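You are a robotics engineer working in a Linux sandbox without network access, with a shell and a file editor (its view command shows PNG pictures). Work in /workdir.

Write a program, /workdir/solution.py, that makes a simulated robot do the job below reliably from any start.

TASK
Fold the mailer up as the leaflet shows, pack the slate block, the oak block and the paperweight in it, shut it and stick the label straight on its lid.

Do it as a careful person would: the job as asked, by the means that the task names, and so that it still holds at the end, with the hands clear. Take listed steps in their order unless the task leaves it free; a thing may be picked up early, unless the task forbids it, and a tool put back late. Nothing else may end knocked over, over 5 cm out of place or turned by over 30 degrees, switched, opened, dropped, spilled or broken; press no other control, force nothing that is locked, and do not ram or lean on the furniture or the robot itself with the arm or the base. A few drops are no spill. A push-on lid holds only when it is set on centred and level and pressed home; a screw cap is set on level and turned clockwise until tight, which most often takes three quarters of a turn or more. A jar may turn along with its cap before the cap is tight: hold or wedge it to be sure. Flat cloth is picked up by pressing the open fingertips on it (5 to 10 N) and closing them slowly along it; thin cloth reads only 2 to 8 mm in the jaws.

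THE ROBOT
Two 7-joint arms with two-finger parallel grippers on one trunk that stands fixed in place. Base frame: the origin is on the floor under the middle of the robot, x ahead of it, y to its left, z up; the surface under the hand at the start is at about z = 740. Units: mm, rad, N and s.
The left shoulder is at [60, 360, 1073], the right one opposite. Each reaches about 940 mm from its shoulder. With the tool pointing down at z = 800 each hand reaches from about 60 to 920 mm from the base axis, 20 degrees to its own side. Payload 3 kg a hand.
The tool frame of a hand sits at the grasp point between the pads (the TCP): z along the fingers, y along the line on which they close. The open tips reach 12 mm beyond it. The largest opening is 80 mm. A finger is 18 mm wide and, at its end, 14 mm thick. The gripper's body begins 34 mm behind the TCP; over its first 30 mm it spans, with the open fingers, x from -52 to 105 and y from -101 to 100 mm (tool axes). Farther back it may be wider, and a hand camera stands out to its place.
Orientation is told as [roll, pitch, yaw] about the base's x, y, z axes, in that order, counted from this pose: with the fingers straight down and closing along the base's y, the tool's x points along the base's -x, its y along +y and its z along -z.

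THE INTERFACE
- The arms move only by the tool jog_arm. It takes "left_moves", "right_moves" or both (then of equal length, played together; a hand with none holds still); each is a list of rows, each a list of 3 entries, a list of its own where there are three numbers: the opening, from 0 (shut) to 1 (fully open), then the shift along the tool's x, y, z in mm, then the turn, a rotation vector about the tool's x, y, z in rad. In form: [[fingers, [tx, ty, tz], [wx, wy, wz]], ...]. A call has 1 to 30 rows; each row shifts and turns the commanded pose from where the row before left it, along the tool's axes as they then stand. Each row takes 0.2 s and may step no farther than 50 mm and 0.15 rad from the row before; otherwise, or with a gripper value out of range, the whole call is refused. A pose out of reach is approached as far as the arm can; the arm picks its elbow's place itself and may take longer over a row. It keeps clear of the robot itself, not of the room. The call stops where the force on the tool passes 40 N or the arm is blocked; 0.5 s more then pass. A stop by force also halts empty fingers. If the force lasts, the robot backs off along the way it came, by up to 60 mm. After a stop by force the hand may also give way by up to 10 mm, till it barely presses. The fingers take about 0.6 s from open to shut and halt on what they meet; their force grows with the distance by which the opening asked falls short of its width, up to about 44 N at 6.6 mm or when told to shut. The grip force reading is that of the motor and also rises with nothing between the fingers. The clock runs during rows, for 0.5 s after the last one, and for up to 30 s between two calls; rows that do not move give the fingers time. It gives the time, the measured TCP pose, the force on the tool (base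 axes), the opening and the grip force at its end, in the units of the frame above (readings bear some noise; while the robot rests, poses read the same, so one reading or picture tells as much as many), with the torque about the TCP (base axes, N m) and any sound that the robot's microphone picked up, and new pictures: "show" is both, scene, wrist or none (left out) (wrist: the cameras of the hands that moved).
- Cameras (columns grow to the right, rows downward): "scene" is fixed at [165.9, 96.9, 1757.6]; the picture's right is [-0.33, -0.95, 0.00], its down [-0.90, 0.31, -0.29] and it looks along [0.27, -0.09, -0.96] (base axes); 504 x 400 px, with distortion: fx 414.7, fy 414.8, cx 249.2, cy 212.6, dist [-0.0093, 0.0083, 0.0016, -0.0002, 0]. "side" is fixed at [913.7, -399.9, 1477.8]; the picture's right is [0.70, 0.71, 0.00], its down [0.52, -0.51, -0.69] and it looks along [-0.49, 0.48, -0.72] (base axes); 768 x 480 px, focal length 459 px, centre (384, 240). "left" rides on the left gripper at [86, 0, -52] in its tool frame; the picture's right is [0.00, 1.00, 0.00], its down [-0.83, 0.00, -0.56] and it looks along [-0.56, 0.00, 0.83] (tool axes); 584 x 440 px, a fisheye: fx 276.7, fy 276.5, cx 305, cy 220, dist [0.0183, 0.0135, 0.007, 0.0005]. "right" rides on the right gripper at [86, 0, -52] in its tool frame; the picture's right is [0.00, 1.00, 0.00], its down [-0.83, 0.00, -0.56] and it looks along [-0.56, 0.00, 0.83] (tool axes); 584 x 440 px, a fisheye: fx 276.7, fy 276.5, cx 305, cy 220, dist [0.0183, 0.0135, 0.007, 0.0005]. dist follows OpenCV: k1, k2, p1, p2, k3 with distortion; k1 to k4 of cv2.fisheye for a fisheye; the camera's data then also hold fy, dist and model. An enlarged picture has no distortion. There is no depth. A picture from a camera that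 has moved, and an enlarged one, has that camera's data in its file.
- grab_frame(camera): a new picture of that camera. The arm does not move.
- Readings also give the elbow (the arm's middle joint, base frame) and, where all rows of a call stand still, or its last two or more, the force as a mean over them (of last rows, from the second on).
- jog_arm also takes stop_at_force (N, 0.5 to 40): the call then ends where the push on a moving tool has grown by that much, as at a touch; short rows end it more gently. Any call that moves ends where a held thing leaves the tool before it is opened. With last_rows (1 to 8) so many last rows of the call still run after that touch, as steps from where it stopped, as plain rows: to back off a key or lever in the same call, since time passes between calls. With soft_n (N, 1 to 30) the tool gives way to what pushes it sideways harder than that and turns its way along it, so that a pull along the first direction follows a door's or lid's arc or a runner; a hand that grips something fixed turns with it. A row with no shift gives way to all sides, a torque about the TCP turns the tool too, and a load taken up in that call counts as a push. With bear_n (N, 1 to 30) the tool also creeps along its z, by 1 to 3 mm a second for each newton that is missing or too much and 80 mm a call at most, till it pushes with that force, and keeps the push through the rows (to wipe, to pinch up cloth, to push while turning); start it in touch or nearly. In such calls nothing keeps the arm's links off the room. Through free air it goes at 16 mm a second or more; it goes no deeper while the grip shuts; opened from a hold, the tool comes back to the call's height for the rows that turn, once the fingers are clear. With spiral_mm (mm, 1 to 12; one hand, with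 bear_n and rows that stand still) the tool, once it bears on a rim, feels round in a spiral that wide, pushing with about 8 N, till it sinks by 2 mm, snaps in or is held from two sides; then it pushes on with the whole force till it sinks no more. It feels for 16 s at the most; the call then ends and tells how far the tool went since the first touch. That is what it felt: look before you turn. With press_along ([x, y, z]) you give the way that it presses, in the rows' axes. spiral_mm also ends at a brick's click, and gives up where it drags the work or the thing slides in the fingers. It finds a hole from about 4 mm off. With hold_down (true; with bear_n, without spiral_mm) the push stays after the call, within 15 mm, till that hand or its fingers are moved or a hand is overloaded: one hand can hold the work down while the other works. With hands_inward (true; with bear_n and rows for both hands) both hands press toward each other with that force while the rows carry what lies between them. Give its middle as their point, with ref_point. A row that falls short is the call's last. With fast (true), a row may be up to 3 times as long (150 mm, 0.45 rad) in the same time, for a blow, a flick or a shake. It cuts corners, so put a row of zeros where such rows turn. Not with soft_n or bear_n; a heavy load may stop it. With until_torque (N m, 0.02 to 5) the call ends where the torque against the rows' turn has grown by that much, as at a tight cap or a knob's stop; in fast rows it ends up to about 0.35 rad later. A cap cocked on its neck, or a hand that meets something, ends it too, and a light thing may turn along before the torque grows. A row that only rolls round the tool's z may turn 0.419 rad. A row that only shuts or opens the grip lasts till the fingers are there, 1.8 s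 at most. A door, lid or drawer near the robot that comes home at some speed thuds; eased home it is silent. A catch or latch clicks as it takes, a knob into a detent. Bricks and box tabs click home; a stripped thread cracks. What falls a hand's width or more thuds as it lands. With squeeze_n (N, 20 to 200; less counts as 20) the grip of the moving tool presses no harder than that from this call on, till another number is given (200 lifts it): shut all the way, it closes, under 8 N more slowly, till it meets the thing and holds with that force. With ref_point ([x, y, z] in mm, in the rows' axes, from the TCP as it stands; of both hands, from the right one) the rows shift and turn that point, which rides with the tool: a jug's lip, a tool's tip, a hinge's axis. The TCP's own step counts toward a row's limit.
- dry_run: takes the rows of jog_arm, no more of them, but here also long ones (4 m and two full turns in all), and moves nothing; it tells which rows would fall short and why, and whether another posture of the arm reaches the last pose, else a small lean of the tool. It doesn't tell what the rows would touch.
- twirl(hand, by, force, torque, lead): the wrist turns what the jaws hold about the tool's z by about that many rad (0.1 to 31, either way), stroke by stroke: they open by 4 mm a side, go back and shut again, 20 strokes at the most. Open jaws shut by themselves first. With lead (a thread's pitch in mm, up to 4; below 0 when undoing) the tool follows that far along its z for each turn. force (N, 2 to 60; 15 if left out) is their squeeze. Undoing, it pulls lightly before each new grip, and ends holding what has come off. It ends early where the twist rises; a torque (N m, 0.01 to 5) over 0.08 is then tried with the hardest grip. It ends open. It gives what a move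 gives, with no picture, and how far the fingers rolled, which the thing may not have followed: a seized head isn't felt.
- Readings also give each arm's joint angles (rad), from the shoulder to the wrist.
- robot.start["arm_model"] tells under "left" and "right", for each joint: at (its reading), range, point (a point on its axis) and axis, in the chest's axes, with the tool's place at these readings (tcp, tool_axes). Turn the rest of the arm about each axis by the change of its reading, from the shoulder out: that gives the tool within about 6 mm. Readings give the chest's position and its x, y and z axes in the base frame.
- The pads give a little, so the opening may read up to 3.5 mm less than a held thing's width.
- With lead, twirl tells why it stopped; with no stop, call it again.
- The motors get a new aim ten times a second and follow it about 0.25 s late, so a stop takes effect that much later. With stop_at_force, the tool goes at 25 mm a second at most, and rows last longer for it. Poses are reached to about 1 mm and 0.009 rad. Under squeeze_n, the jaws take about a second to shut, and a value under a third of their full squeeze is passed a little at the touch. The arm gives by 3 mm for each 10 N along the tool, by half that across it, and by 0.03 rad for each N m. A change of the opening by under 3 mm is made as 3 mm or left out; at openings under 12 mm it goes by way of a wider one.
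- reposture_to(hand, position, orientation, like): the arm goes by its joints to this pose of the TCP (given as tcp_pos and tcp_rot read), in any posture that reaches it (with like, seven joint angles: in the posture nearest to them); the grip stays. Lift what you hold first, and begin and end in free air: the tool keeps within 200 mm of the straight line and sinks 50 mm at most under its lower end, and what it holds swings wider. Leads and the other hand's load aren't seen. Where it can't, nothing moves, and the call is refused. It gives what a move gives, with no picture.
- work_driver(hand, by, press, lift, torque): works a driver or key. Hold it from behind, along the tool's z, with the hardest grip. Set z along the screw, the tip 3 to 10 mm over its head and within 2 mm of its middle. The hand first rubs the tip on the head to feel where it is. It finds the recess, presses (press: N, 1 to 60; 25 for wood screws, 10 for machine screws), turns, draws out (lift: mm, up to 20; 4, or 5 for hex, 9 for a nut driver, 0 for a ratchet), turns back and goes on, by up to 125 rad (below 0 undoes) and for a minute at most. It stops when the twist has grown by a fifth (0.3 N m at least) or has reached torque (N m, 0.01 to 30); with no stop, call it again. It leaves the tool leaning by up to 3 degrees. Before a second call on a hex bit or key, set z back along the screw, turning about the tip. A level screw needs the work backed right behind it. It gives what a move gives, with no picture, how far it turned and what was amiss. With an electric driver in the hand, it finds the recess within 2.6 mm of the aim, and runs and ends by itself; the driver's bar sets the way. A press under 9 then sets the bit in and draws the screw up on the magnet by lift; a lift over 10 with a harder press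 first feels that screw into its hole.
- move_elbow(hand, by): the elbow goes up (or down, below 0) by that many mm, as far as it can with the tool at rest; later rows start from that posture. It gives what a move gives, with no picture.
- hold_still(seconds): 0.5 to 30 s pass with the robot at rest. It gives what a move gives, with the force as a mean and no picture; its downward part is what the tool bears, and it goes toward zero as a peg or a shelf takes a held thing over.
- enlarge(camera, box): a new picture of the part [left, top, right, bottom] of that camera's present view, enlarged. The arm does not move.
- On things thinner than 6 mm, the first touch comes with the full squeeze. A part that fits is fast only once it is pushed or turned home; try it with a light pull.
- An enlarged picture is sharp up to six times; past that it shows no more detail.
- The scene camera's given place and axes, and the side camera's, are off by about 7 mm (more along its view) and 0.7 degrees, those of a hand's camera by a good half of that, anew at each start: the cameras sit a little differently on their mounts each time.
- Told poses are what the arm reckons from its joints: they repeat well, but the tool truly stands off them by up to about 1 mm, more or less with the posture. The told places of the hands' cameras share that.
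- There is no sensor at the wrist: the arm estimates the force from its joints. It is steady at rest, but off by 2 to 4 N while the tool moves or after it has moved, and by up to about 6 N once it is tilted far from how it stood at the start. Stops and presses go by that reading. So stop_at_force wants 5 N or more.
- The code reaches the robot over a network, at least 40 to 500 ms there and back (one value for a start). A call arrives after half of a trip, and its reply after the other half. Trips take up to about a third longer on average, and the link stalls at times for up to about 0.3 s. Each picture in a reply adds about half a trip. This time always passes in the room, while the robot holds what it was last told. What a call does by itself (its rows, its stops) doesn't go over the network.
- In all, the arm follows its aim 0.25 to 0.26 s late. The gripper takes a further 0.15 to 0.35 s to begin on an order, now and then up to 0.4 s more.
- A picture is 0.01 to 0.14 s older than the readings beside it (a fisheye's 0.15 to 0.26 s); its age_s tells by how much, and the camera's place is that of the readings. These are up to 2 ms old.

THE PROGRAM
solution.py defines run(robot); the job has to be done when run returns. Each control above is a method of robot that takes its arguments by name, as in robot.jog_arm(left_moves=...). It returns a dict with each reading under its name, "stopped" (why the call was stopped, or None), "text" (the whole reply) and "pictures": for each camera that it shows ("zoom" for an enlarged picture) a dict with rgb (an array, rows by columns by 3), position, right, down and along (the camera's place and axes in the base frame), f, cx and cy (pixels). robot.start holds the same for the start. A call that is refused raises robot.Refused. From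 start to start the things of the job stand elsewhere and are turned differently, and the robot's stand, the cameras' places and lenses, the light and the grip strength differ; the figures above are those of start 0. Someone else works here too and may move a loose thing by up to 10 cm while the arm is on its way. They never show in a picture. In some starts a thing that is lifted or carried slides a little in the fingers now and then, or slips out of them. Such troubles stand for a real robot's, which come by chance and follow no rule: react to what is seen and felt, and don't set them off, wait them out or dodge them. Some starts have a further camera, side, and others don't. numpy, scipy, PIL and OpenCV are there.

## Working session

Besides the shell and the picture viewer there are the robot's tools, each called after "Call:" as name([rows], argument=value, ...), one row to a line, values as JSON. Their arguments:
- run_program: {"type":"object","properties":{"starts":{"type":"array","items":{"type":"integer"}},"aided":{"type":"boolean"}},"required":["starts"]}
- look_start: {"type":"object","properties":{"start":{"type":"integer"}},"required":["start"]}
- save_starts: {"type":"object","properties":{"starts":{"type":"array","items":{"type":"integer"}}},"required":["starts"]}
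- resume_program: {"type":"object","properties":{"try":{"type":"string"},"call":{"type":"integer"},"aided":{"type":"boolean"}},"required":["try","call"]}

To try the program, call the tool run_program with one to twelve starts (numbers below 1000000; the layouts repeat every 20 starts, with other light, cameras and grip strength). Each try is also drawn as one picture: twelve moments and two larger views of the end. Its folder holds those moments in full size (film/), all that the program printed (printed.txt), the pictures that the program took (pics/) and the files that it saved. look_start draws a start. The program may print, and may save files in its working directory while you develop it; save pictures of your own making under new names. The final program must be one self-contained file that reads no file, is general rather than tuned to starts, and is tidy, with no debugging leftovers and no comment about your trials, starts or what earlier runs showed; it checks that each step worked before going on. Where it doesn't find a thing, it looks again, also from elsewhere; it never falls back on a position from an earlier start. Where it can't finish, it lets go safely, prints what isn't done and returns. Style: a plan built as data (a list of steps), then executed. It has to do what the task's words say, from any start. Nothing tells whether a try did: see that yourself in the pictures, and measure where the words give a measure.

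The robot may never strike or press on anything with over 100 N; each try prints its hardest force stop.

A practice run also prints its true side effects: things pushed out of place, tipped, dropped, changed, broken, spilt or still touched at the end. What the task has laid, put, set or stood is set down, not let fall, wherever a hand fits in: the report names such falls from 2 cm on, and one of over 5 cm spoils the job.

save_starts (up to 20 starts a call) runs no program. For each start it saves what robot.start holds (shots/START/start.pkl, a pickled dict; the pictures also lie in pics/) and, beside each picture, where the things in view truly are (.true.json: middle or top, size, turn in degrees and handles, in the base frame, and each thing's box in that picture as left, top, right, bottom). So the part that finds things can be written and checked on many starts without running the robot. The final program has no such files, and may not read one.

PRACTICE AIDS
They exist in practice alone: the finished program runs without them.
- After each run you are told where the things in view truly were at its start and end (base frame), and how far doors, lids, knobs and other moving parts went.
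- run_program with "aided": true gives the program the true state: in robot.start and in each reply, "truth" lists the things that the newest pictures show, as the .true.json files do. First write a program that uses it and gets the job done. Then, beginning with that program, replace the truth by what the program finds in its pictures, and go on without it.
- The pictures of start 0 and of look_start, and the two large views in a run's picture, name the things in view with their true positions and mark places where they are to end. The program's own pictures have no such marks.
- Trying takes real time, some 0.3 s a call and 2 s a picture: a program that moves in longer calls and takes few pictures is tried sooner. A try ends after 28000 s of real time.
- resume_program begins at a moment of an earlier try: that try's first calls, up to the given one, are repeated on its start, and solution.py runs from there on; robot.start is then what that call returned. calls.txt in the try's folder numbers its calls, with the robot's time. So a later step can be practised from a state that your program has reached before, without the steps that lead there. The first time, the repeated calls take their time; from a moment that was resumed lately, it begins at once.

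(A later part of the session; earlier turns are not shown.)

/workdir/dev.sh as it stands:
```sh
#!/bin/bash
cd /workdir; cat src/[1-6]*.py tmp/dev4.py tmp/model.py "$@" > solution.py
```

```bash
cd /workdir; grep -E 'block_under|look [0-9]+ ' runs/112_start209/log.txt | tail -24 | cut -c1-220; cat src/35_eyes.py
```

```text
   look 23 {'s': '(679,453,0)', 'o': '(280,-170,90)', 'p': '(555,305,0)'} feeder (447,458,-52) filled 366 label None {'s': '(677,454,-178)', 'o': '(280,-168,90)', 'p': '(556,305,0)', 'l': '(449,459,-52)'}
   block_under 24 (679,453,0) -> (679,453,2) (677,454,-178)
   look 25 {'o': '(280,-170,90)', 'p': '(555,305,0)'} feeder (447,458,-52) filled 3085 label None {'s': '(447,137,-167)', 'o': '(280,-168,90)', 'p': '(556,305,0)', 'l': '(449,459,-52)'}
   look 26 {'o': '(280,-170,90)', 'p': '(555,305,0)'} feeder (447,458,-52) filled 3081 label None {'s': '(543,140,-180)', 'o': '(280,-168,90)', 'p': '(556,305,0)', 'l': '(449,459,-52)'}
   block_under 27 (280,-170,90) -> (279,-169,90) (280,-168,90)
   look 28 {'o': '(471,162,88)', 'p': '(555,305,0)'} feeder (447,458,-52) filled 2984 label None {'s': '(543,140,-180)', 'o': '(470,163,-93)', 'p': '(556,305,0)', 'l': '(449,459,-52)'}
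   block_under 29 (471,162,88) -> None (470,163,-93)
   look 30 {'o': '(471,162,88)', 'p': '(555,305,0)'} feeder (447,458,-52) filled 3071 label None {'s': '(543,140,-180)', 'o': '(470,163,-93)', 'p': '(556,305,0)', 'l': '(449,459,-52)'}
   block_under 31 (471,162,88) -> None (470,163,-93)
   look 32 {'o': '(471,162,89)', 'p': '(555,305,0)'} feeder (447,458,-52) filled 2992 label None {'s': '(543,140,-180)', 'o': '(470,163,-93)', 'p': '(556,305,0)', 'l': '(449,459,-52)'}
   block_under 33 (471,162,89) -> None (470,163,-93)
   look 34 {'o': '(471,162,87)', 'p': '(555,305,0)'} feeder (447,458,-52) filled 3068 label None {'s': '(543,140,-180)', 'o': '(470,163,-93)', 'p': '(556,305,0)', 'l': '(449,459,-52)'}
   block_under 35 (471,162,87) -> (471,165,88) (470,163,-93)
   look 36 {'o': '(448,160,91)', 'p': '(555,305,0)'} feeder (447,458,-52) filled 3087 label None {'s': '(517,141,179)', 'o': '(448,161,-89)', 'p': '(556,305,0)', 'l': '(449,459,-52)'}
   block_under 37 (555,305,0) -> (557,303,0) (556,305,0)
   look 38 {'o': '(448,160,91)', 'p': '(677,515,92)'} feeder (447,458,-52) filled 2984 label None {'s': '(517,141,179)', 'o': '(448,161,-89)', 'p': '(680,506,0)', 'l': '(449,459,-52)'}
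   block_under 39 (448,160,91) -> None (448,161,-89)
   look 40 {'o': '(449,160,91)', 'p': '(677,515,92)'} feeder (447,458,-52) filled 2978 label None {'s': '(517,141,179)', 'o': '(448,161,-89)', 'p': '(680,506,0)', 'l': '(449,459,-52)'}
   block_under 41 (449,160,91) -> None (448,161,-89)
   look 42 {'o': '(449,160,91)', 'p': '(677,515,92)'} feeder (447,458,-52) filled 3010 label None {'s': '(517,141,179)', 'o': '(448,161,-89)', 'p': '(680,506,0)', 'l': '(449,459,-52)'}
   block_under 43 (449,160,91) -> None (448,161,-89)
   look 44 {'o': '(448,160,91)', 'p': '(677,515,92)'} feeder (447,458,-52) filled 3080 label None {'s': '(517,141,179)', 'o': '(448,161,-89)', 'p': '(680,506,0)', 'l': '(449,459,-52)'}
   block_under 45 (448,160,91) -> None (448,161,-89)
   look 46 {'o': '(448,160,91)', 'p': '(677,515,92)'} feeder (447,458,-52) filled 3038 label None {'s': '(517,141,179)', 'o': '(448,161,-89)', 'p': '(680,506,0)', 'l': '(449,459,-52)'}
# ================================================================ finding the things

def table_edge(views, xs, ys, axis):
    """Where, along x or y, the dark gap beside the table gives way to its top."""
    steps = []
    for view in views:
        pale = np.moveaxis(view.where_free(np.clip(view.pallor, -.55, -.15), level_grid(xs, ys, 0)), axis, 0)
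        steps.append(pale[4:] - pale[:-4])
    steps = np.hstack(steps)
    seen = np.isfinite(steps).sum(1)
    strength = np.nansum(steps, 1) / np.maximum(seen, .5 * seen.max())
    return (xs, ys)[axis][2 + np.argmax(np.convolve(strength, (1, 2, 1), 'same'))]


def table_edges(views):
    """The near edge and the right one, which the bench hides from the right hand."""
    edge = table_edge([view for view in views if view.camera != 'left'], np.arange(130, 560, 5.), np.arange(-240, 500, 10.), 0)
    return edge, table_edge([view for view in views if view.camera != 'right'], np.arange(edge + 30, edge + 450, 10.), np.arange(-430, -170, 5.), 1)


def find_leaflet(views, edge):
    """By its two rows of five green drawings, with white paper above and below each."""
    marks = np.array([(x, 0, z + beside) for beside in (0, -52, 62) for x in range(-160, 161, 80) for z in (58, 190)])
    grid = level_grid(np.arange(edge + 400, edge + 760, 8.), np.arange(-200, 400, 10.), 0).reshape(-1, 3)
    maps = [cv2.GaussianBlur(np.clip(view.greenness, -.15, .3), (0, 0), view.focal[0] / 120) for view in views]
    results = []
    for yaw in range(-120, -59, 3):
        points = grid[:, None] + marks @ Place(0, 0, yaw, lean=LEAFLET_LEAN).axes.T
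        green = np.array([view.where_free(image, points) for view, image in zip(views, maps)]).reshape(len(views), -1, 3, 10)
        scores = np.nansum(green[:, :, 0] - green[:, :, 1:].max(2), (0, 2))
        results.append((scores.max(), Place(*grid[scores.argmax(), :2], yaw, lean=LEAFLET_LEAN)))
    return best_of(results)[1]


def blobs(views, world, clue, z, size, count):
    """The middles of the clearest patches of about that size on the table."""
    grid = level_grid(np.arange(world.edge + (-60 if clue == 'green' else 10), world.leaflet.x + 100, 5.), world.bench + np.arange(10, TABLE_WIDTH, 5.), z)
    maps = np.array([view.where_free(view.clues[clue].likely, grid) for view in views])
    likely, middles = np.float32(np.nansum(maps, 0) / (np.isfinite(maps).sum(0) + .3)), []
    inner, outer = (cv2.blur(likely, (side // 5,) * 2, borderType=cv2.BORDER_CONSTANT) for side in (size, 3 * size))
    score = inner - .7 * outer
    while len(middles) < count and score.max() > .1:
        distance = np.linalg.norm(grid - grid.reshape(-1, 3)[score.argmax()], axis=2)
        middles.append(np.average(grid[distance < size], 0, likely[distance < size]))
        score[distance < 1.1 * size] = 0
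    return middles


def turned_about(spot, yaws, middle=(0, 0, 0)):
    """Places, turned in these ways, that put the `middle` of a thing on the spot."""
    return [Place(*(spot - rot(Z, yaw) @ middle)[:2], yaw) for yaw in yaws]


def rigid_fit(shape, match, views, places, step):
    """How sure it is that the shape lies near one of these places, and just where."""
    state = climb(match, max(map(state_of, places), key=match), {0: step, 1: step, 2: 10})[1]
    state = shape.fit(views, state, state, vec(5, 5, 10), (step, 3))
    return shape.sureness(views, state), Place(*state)


def block_near(views, name, places):
    shape = BLOCK_SHAPES[name]
    fits = [rigid_fit(shape, shape.matcher(views), views, places, 6)]
    if name != 'slate block':
        fits.append(rigid_fit(shape, shape.matcher(views), views, [Place(fits[0][1].x, fits[0][1].y, fits[0][1].yaw + 90)], 6))
    return best_of(fits)


def speckle(views, place):
    """How strong the pattern on a block's top is: the paperweight has a white one, the oak block hardly any."""
    top = place.points([(x, y, 17) for x in range(-16, 17, 2) for y in range(-12, 13, 2)])
    seen = sorted([(view.pixel_size(place.origin), view.where_free(view.pattern, top).mean()) for view in views])
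    return np.mean([strength for _, strength in seen if np.isfinite(strength)][:2] or 0)


def find_blocks(views, world, hints, packed):
    """The places of those blocks that are seen on the table: near the places hinted at for each or, unless it seems packed, elsewhere."""
    def is_new(sureness, place):
        return (sureness > SURE and place.x > world.edge + 8 and place.y > world.bench + 10 and not world.is_in_mailer(place)
                and clearance(as_balls([place.origin]), world.fixtures()) > -1 and all(place.distance(other) > 30 for other in found.values()))

    found = {}
    for name, places in hints.items():
        unmoved = [(BLOCK_SHAPES[name].sureness(views, state_of(place)) + .15, place) for place in places]
        sureness, place = best_of([*unmoved, block_near(views, name, places)])
        if is_new(sureness, place) and min(map(place.distance, places)) < 25:
            found[name] = place
    for name in [name for name in reversed(hints) if name not in found and name not in packed]:
        spots = blobs(views, world, BLOCK_SHAPES[name].clue, 10, 40, 5)
        fits = [fit for fit in (block_near(views, name, turned_about(spot, range(0, 180, 20))) for spot in spots) if is_new(*fit)]
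        if fits:
            found[name] = best_of([(sureness + 2 * (name == 'paperweight') * speckle(views, place), place) for sureness, place in fits])[1]
    return {name: found[name] for name in hints if name in found}


def find_feeder(views, world):
    """It is nearly square, so it is the label that tells which way it faces."""
    body, label = FEEDER.matcher(views), LABEL.matcher(views)
    fits = [rigid_fit(FEEDER, lambda state: body(state) + 2 * label(state), views, turned_about(spot, range(0, 360, 15), (0, 41, 0)), 12)
            for spot in blobs(views, world, 'black', 45, 110, 4)]
    fits = [(sureness + LABEL.sureness(views, state_of(place)), place) for sureness, place in fits if sureness > SURE]
    if not fits:
        raise Setback('the label feeder is not to be seen')
    return best_of(fits)[1]


def search_mailer(views, world, turn):
    """Likely states anywhere on the table, with the folds of this world and turned from it by up to `turn`."""
    match, middle = MAILER.matcher(views), MAILER.points(state_of(BASE, world.angles)).mean(0) - TABLE * Z
    states = [state_of(place, world.angles) for spot in blobs(views, world, 'green', middle[2], 250, 1)
              for place in turned_about(spot, world.mailer.yaw + np.arange(-turn, turn, 15), middle)]
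    return sorted(states, key=match)[-6:]


def find_mailer(views, likely, other):
    """The mailer's state. Its folds stay as in the likely world unless the pictures clearly show otherwise."""
    def merit(state):
        return match(state) - np.interp(abs(state - expected)[3:], [0, 30, 130], [0, 450, 750]).sum()

    def placed(states):
        return best_of([climb(merit, state, {0: 12, 1: 12, 2: 5}) for state in states])[1]

    def refolded(state, indices, angles):
        state = state.copy()
        state[indices] = angles
        return state

    def refined(states, loose):
        state = placed(states)
        for _ in range(2):
            for indices, rests in resting_folds():
                if any(loose[index - 3] for index in indices):
                    state = max([refolded(state, indices, angles) for angles in (state[indices], expected[indices], *rests)], key=merit)
            state = placed([state])
        state = MAILER.fit(views, state, state, np.r_[10, 10, 5, np.where(loose, 3, .5)])
        return MAILER.sureness(views, state), state

    match, expected = MAILER.matcher(views), state_of(likely.mailer, likely.angles)
    guesses = np.unique([state_of(a.mailer, b.angles) for a, b in product((likely, other), repeat=2)], axis=0)
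    sureness, state = refined(guesses, [abs(likely.angles[hinge] - other.angles[hinge]) > 8 or hinge in ('back', 'lid', 'tuck')
                                        and not likely.is_fast(hinge) for hinge in HINGES])
    if sureness < .8:
        anew = refined([state, *search_mailer(views, likely, 60), *search_mailer(views, other, 60)], [True] * len(HINGES))
        sureness, state = best_of([(sureness, state), (anew[0] - .1, anew[1])])
    if sureness < .55:
        raise Setback('the mailer is not to be seen standing on the table')
    angles = dict(zip(HINGES, state[3:]))
    for world, hinge in product((other, likely), HINGES):      # the last few degrees of a square fold hide within the outline
        if 80 < world.angles[hinge] < angles[hinge] + 14 and (hinge != 'back' or likely.latched):
            angles[hinge] = world.angles[hinge]
    return Place(*state[:3]), angles


def covered_floor(views, mailer):
    """How much of the floor is hidden by what lies on it (mm²)."""
    floor, view = mailer.points([(x, y, 19) for x in range(-78, 79, 2) for y in range(-36, 37, 2)]), next(v for v in views if v.camera == 'scene')
    return 4 * np.nansum(1 - view.where_free(view.clues['green'].likely, floor))


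def label_on_lid(views, mailer):
    """The label's place, if it is seen on the lid."""
    places = [Place(*mailer.points((x, y, 0))[:2], mailer.yaw) for x in range(-45, 46, 15) for y in (-6, 6)]
    sureness, place = rigid_fit(LID_LABEL, LID_LABEL.matcher(views), views, places, 3)
    return place if sureness > SURE and (abs(mailer.local(place.origin)[:2]) < (70, 30)).all() else None


def interpret(views, likely, other, strict):
    """The world that these pictures show. Unless `strict`, a block that was last handled may be hidden where it should be."""
    views = without(views, (LEAFLET, likely.leaflet))
    feeder = find_feeder(views, likely) if likely.feeder is NOWHERE else likely.feeder
    views = without(views, (FEEDER, feeder))
    hints = {name: [world.blocks[name] for world in (likely, other) if name in world.blocks] for name in BLOCKS}
    hints = {name: places for name, places in hints.items() if places}
    mailer, angles = find_mailer(without(views, *[(BLOCK_SHAPES[name], place) for name in hints for place in hints[name]]), likely, other)
    world = replace(likely, feeder=feeder, mailer=mailer, angles=angles, filled=covered_floor(views, mailer))
    packed = [name for name, places in hints.items() if len(places) == 1 and world.filled > likely.filled + 400]
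    world.blocks = find_blocks(views, world, hints, packed)
    for name, places in hints.items():
        if name in world.blocks or name in packed:
            continue
        if places[0] is NOWHERE or strict and likely.blocks.get(name) is not other.blocks.get(name):
            raise Setback(f'the {name} is not to be seen')
        if name in likely.blocks:
            world.blocks[name] = places[0]
    if likely.label or other.label:
        world.label = label_on_lid(views, mailer)
    return world


SURE, NOWHERE = .5, Place(-2000, 0, 0)


class Eyes:
    """Takes pictures, and tells from them how things stand."""

    def __init__(self, arms, linkages):
        self.arms, self.linkages = arms, linkages
        self.errors = {camera: np.zeros(6) for camera in CAMERAS}

    def views(self, cameras=CAMERAS):
        balls, views = {hand: self.linkages[hand].balls(joints[None])[0] for hand, joints in self.arms.joints().items()}, []
        for camera in cameras:
            self.arms.call('grab_frame', camera=camera)
            views.append(View(camera, self.arms.last['pictures'][camera], np.vstack([balls[hand] for hand in HANDS if hand != camera]),
                              self.arms.width(camera) if camera in HANDS else 0, self.errors[camera]))
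        return views

    def bare_table(self, views):
        """A world of the table, the leaflet and the flat blank."""
        edge, bench = table_edges(views)
        world = World(BASE, dict.fromkeys(HINGES, 0.), {}, NOWHERE, edge, bench, find_leaflet(views, edge))
        views = without(views, (LEAFLET, world.leaflet))
        match, states = MAILER.matcher(views), search_mailer(views, world, 180)
        if not states:
            raise Setback('the mailer is not to be seen')
        return replace(world, mailer=Place(*best_of([climb(match, state, {0: 30, 1: 30, 2: 8}) for state in states])[1][:3]))

    def calibrate(self, views, world):
        """Finds how the cameras truly sit from their pictures of the flat blank."""
        blank, state = without(views, (LEAFLET, world.leaflet)), state_of(world.mailer, world.angles)
        state = MAILER.fit(blank, state, state, np.r_[50, 50, 20, np.full(len(HINGES), .1)], (20, 12, 6, 3), self.errors)
        for view in views:
            view.correct(self.errors[view.camera])
        edge, bench = table_edges(views[-3:])
        return replace(world, mailer=Place(*state[:3]), edge=edge, bench=bench)

    def survey(self, job):
        """Looks from several sides, and again if the blank was moved meanwhile."""
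        for _ in range(3):
            views = self.views()
            world = self.bare_table(views)
            for roll in (-75, 75, 0):
                job.go_to_lookouts(world, roll)
                views += self.views(HANDS if roll else CAMERAS)
            world = self.calibrate(views, self.bare_table(views[-3:]))
            if MAILER.sureness(views[:3], state_of(world.mailer, world.angles)) > .75:
                break
        world = replace(world, blocks=dict.fromkeys(BLOCKS, NOWHERE))
        return self.look(job, world, world, views)

    def look(self, job, likely, other, views=None):
        """The world as it is now, which may be like either of these. Looks from other sides for what it misses."""
        views = views or self.views()
        for roll in (-75, 75):
            try:
                return interpret(views, likely, other, strict=True)
            except Setback:
                job.go_to_lookouts(likely, roll)
                views = self.views() + views
        return interpret(views, likely, other, strict=False)

    def block_under(self, hand, name, place):
        sureness, seen = block_near(self.views([hand]), name, [place])
        return Place(seen.x, seen.y, place.yaw + place.turn_to(seen, 180)) if sureness > SURE else None

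    def label_end(self, hand, frame, expected, along):
        """How far beyond the expected point a label ends that hangs in this direction before the lid; None if there is none."""
        view, distances = self.views([hand])[0], np.arange(-32, 20, .5)
        points = frame.points(expected + distances[:, None, None] * along + np.arange(-16, 17, 2)[:, None] * X)
        green = np.median(view.sample(view.greenness, points), 1)
        rises = green[8:] - green[:-8]
        near = np.maximum(rises - rises.max() / 2, 0)
        return near @ distances[4:-4] / near.sum() if rises.max() > .08 else None

    def label_under(self, hand, place):
        """The place of the label, if it is on the feeder."""
        views = self.views([hand])
        body, label = FEEDER.matcher(views), LABEL.matcher(views)
        sureness, seen = rigid_fit(LABEL, lambda state: body(state) + 2 * label(state), views, [place], 5)
        return seen if sureness > .35 else None
```

```bash
cd /workdir; ./dev.sh; export OMP_NUM_THREADS=1; python3 tmp/r2.py 112_start238 381 18 "
L=P.linkages['right']
print(L.range.round(2).tolist())
for lean in (0,15,30):
  for z in (15,60,140,220,300):
    o=[]
    for d in range(700,900,20):
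        q=L.postures(vec(60+d*np.cos(.2),-360+d*np.sin(.2),TABLE+z),attitude(11,lean,191),L.rest)
        o.append('%d:%s'%(d,'%.0f/%.0f'%(200*L.slack(q).max(),300*(L.agility(q).max()-.07)) if len(q) else '-'))
    print(lean,z,*o)
"; cat tmp/fake3.py; cat tmp/ed.py; cat fakeall.sh
```

```text
mailer (507,89,-77) edge 400.0 bench -305.0 leaflet (957,130,-108) feeder (647,381,-83) {'slate block': '(817,-150,91)', 'oak block': '(730,-120,0)', 'paperweight': '(731,-253,180)'}
[[-2.86, 2.86], [-1.73, 1.73], [-2.86, 2.86], [0.1, 3.04], [-2.86, 2.86], [-0.58, 3.12], [-3.65, 2.08]]
0 15 700:146/98 720:143/87 740:131/74 760:113/57 780:74/33 800:- 820:- 840:- 860:- 880:-
0 60 700:155/101 720:143/91 740:131/78 760:123/62 780:87/41 800:26/5 820:- 840:- 860:- 880:-
0 140 700:145/102 720:146/92 740:147/80 760:126/64 780:94/44 800:40/12 820:- 840:- 860:- 880:-
0 220 700:171/99 720:168/88 740:133/74 760:118/59 780:80/35 800:- 820:- 840:- 860:- 880:-
0 300 700:157/89 720:148/77 740:121/61 760:90/40 780:34/8 800:- 820:- 840:- 860:- 880:-
15 15 700:164/115 720:154/109 740:145/101 760:135/92 780:127/80 800:115/64 820:86/43 840:25/6 860:- 880:-
15 60 700:174/119 720:174/113 740:164/106 760:153/97 780:141/86 800:127/72 820:101/52 840:55/23 860:- 880:-
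15 140 700:190/125 720:187/118 740:180/111 760:168/101 780:155/90 800:138/76 820:112/59 840:72/33 860:- 880:-
15 220 700:195/123 720:192/116 740:185/108 760:174/98 780:159/88 800:137/74 820:109/55 840:65/28 860:- 880:-
15 300 700:187/116 720:186/111 740:184/102 760:169/91 780:147/78 800:120/62 820:85/40 840:21/1 860:- 880:-
30 15 700:142/110 720:144/107 740:142/103 760:136/98 780:134/91 800:125/84 820:112/79 840:97/61 860:65/35 880:-
30 60 700:158/117 720:141/113 740:152/109 760:152/105 780:146/99 800:144/92 820:131/86 840:116/71 860:90/49 880:34/13
30 140 700:178/129 720:186/126 740:173/122 760:181/117 780:171/111 800:172/102 820:159/92 840:140/78 860:110/60 880:70/35
30 220 700:198/136 720:207/132 740:196/127 760:202/121 780:195/115 800:182/105 820:163/94 840:143/81 860:112/63 880:75/37
30 300 700:210/135 720:206/131 740:204/125 760:201/118 780:198/110 800:176/100 820:157/88 840:130/74 860:101/54 880:54/24
"""kinematic stand-in for checks of planning: python3 tmp/fake3.py layouts..."""
import sys, glob, os
sys.path.insert(0, '/workdir'); os.chdir('/workdir/tmp')
import vis0
exec(''.join(open(f).read() for f in sorted(glob.glob('/workdir/src/[1-6]*.py'))) + open('/workdir/tmp/dev4.py').read().replace("pickle.dump(dict(world","(dict(world").replace(", open(f'w{CALLS[0]}.pkl', 'wb'))",')') + open('/workdir/tmp/model.py').read() + open('/workdir/tmp/layouts.py').read())
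class Fake:
    class Refused(Exception): pass
    def __init__(s, n):
        s.start = vis0.load(n); s.r = dict(s.start); s.K = {h: Linkage(s.start, h) for h in HANDS}; s.r['text'] = ''; s.r['stopped'] = None
    def put(s, h, q, p, R):
        s.r[h + '_joint angles'] = q; s.r[h + '_tcp_pos'] = p; s.r[h + '_tcp_rot'] = Rotation.from_matrix(R @ DOWN).as_euler('xyz')
    def jog_arm(s, **kw):
        s.r['stopped'] = None
        for h in HANDS:
            p, R = vec(*s.r[h + '_tcp_pos']), Rotation.from_euler('xyz', s.r[h + '_tcp_rot']).as_matrix() @ DOWN; q = vec(*s.r[h + '_joint angles'])
            for o, d, w in kw.get(h + '_moves', []):
                assert np.linalg.norm(d) <= 50 and np.linalg.norm(w) <= .15
                p = p + R @ d; R = R @ Rotation.from_rotvec(w).as_matrix(); q = s.K[h].follow(q[None], p, R)[0][0]; s.r['t'] += .2 / sum(k.endswith('moves') for k in kw)
            s.put(h, q, p, R)
        s.r['t'] += .7; return dict(s.r)
    def reposture_to(s, hand, position, orientation, like):
        s.r['stopped'] = None; s.r['t'] += 3
        s.put(hand, vec(*like), vec(*position), Rotation.from_euler('xyz', orientation).as_matrix() @ DOWN); return dict(s.r)
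    def hold_still(s, seconds): s.r['t'] += seconds; return dict(s.r)
def world_of(n):
    T = vis0.truth(n)
    return World(place_of(T['mailer']), dict.fromkeys(HINGES, 0.), {b: place_of(T[b]) for b in BLOCKS}, place_of(T['label']), EDGE[n], BENCH.get(n, -355), Place(*LEAF[n], lean=27))
class Eyes:
    def __init__(s, *a): s.errors = 0
    def survey(s, job): job.world = world_of(N); job.go_to_lookouts(job.world); return job.world
    def look(s, job, likely, other): return likely
Arms.call = _call; THINGS = type('D', (dict,), {'update': lambda *a: 0})(); LOUD[0] = True
Job.call = lambda s, f: None
Job.press = lambda s, *a: None
Job.touch = lambda s, h, p: s.move({h: [p]}, 5)
if __name__ == '__main__':
    for N in map(int, sys.argv[1:]):
        LOG = open(f'/workdir/tmp/fake_{N}.log', 'w'); print('--- layout', N); run(Fake(N))
def sub(f,a,b,n=1):
    f=f if '/' in f else __import__('glob').glob(f'/workdir/src/{f}_*.py')[0]
    s=open(f).read(); assert a in s,(f,a[:80]); assert n==0 or s.count(a)==n,(f,s.count(a),a[:80]); open(f,'w').write(s.replace(a,b))
def between(f,a,b,new):
    f=f if '/' in f else __import__('glob').glob(f'/workdir/src/{f}_*.py')[0]
    s=open(f).read(); i=s.index(a); j=s.index(b,i+1) if b else len(s); open(f,'w').write(s[:i]+new+s[j:])
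#!/bin/bash
cd /workdir; export OMP_NUM_THREADS=1 OPENBLAS_NUM_THREADS=1
for n in ${@:-$(seq 0 19)}; do echo $n; done | xargs -P 2 -I{} sh -c 'python3 -u tmp/fake3.py {} > tmp/fake_{}.out 2>&1'
```

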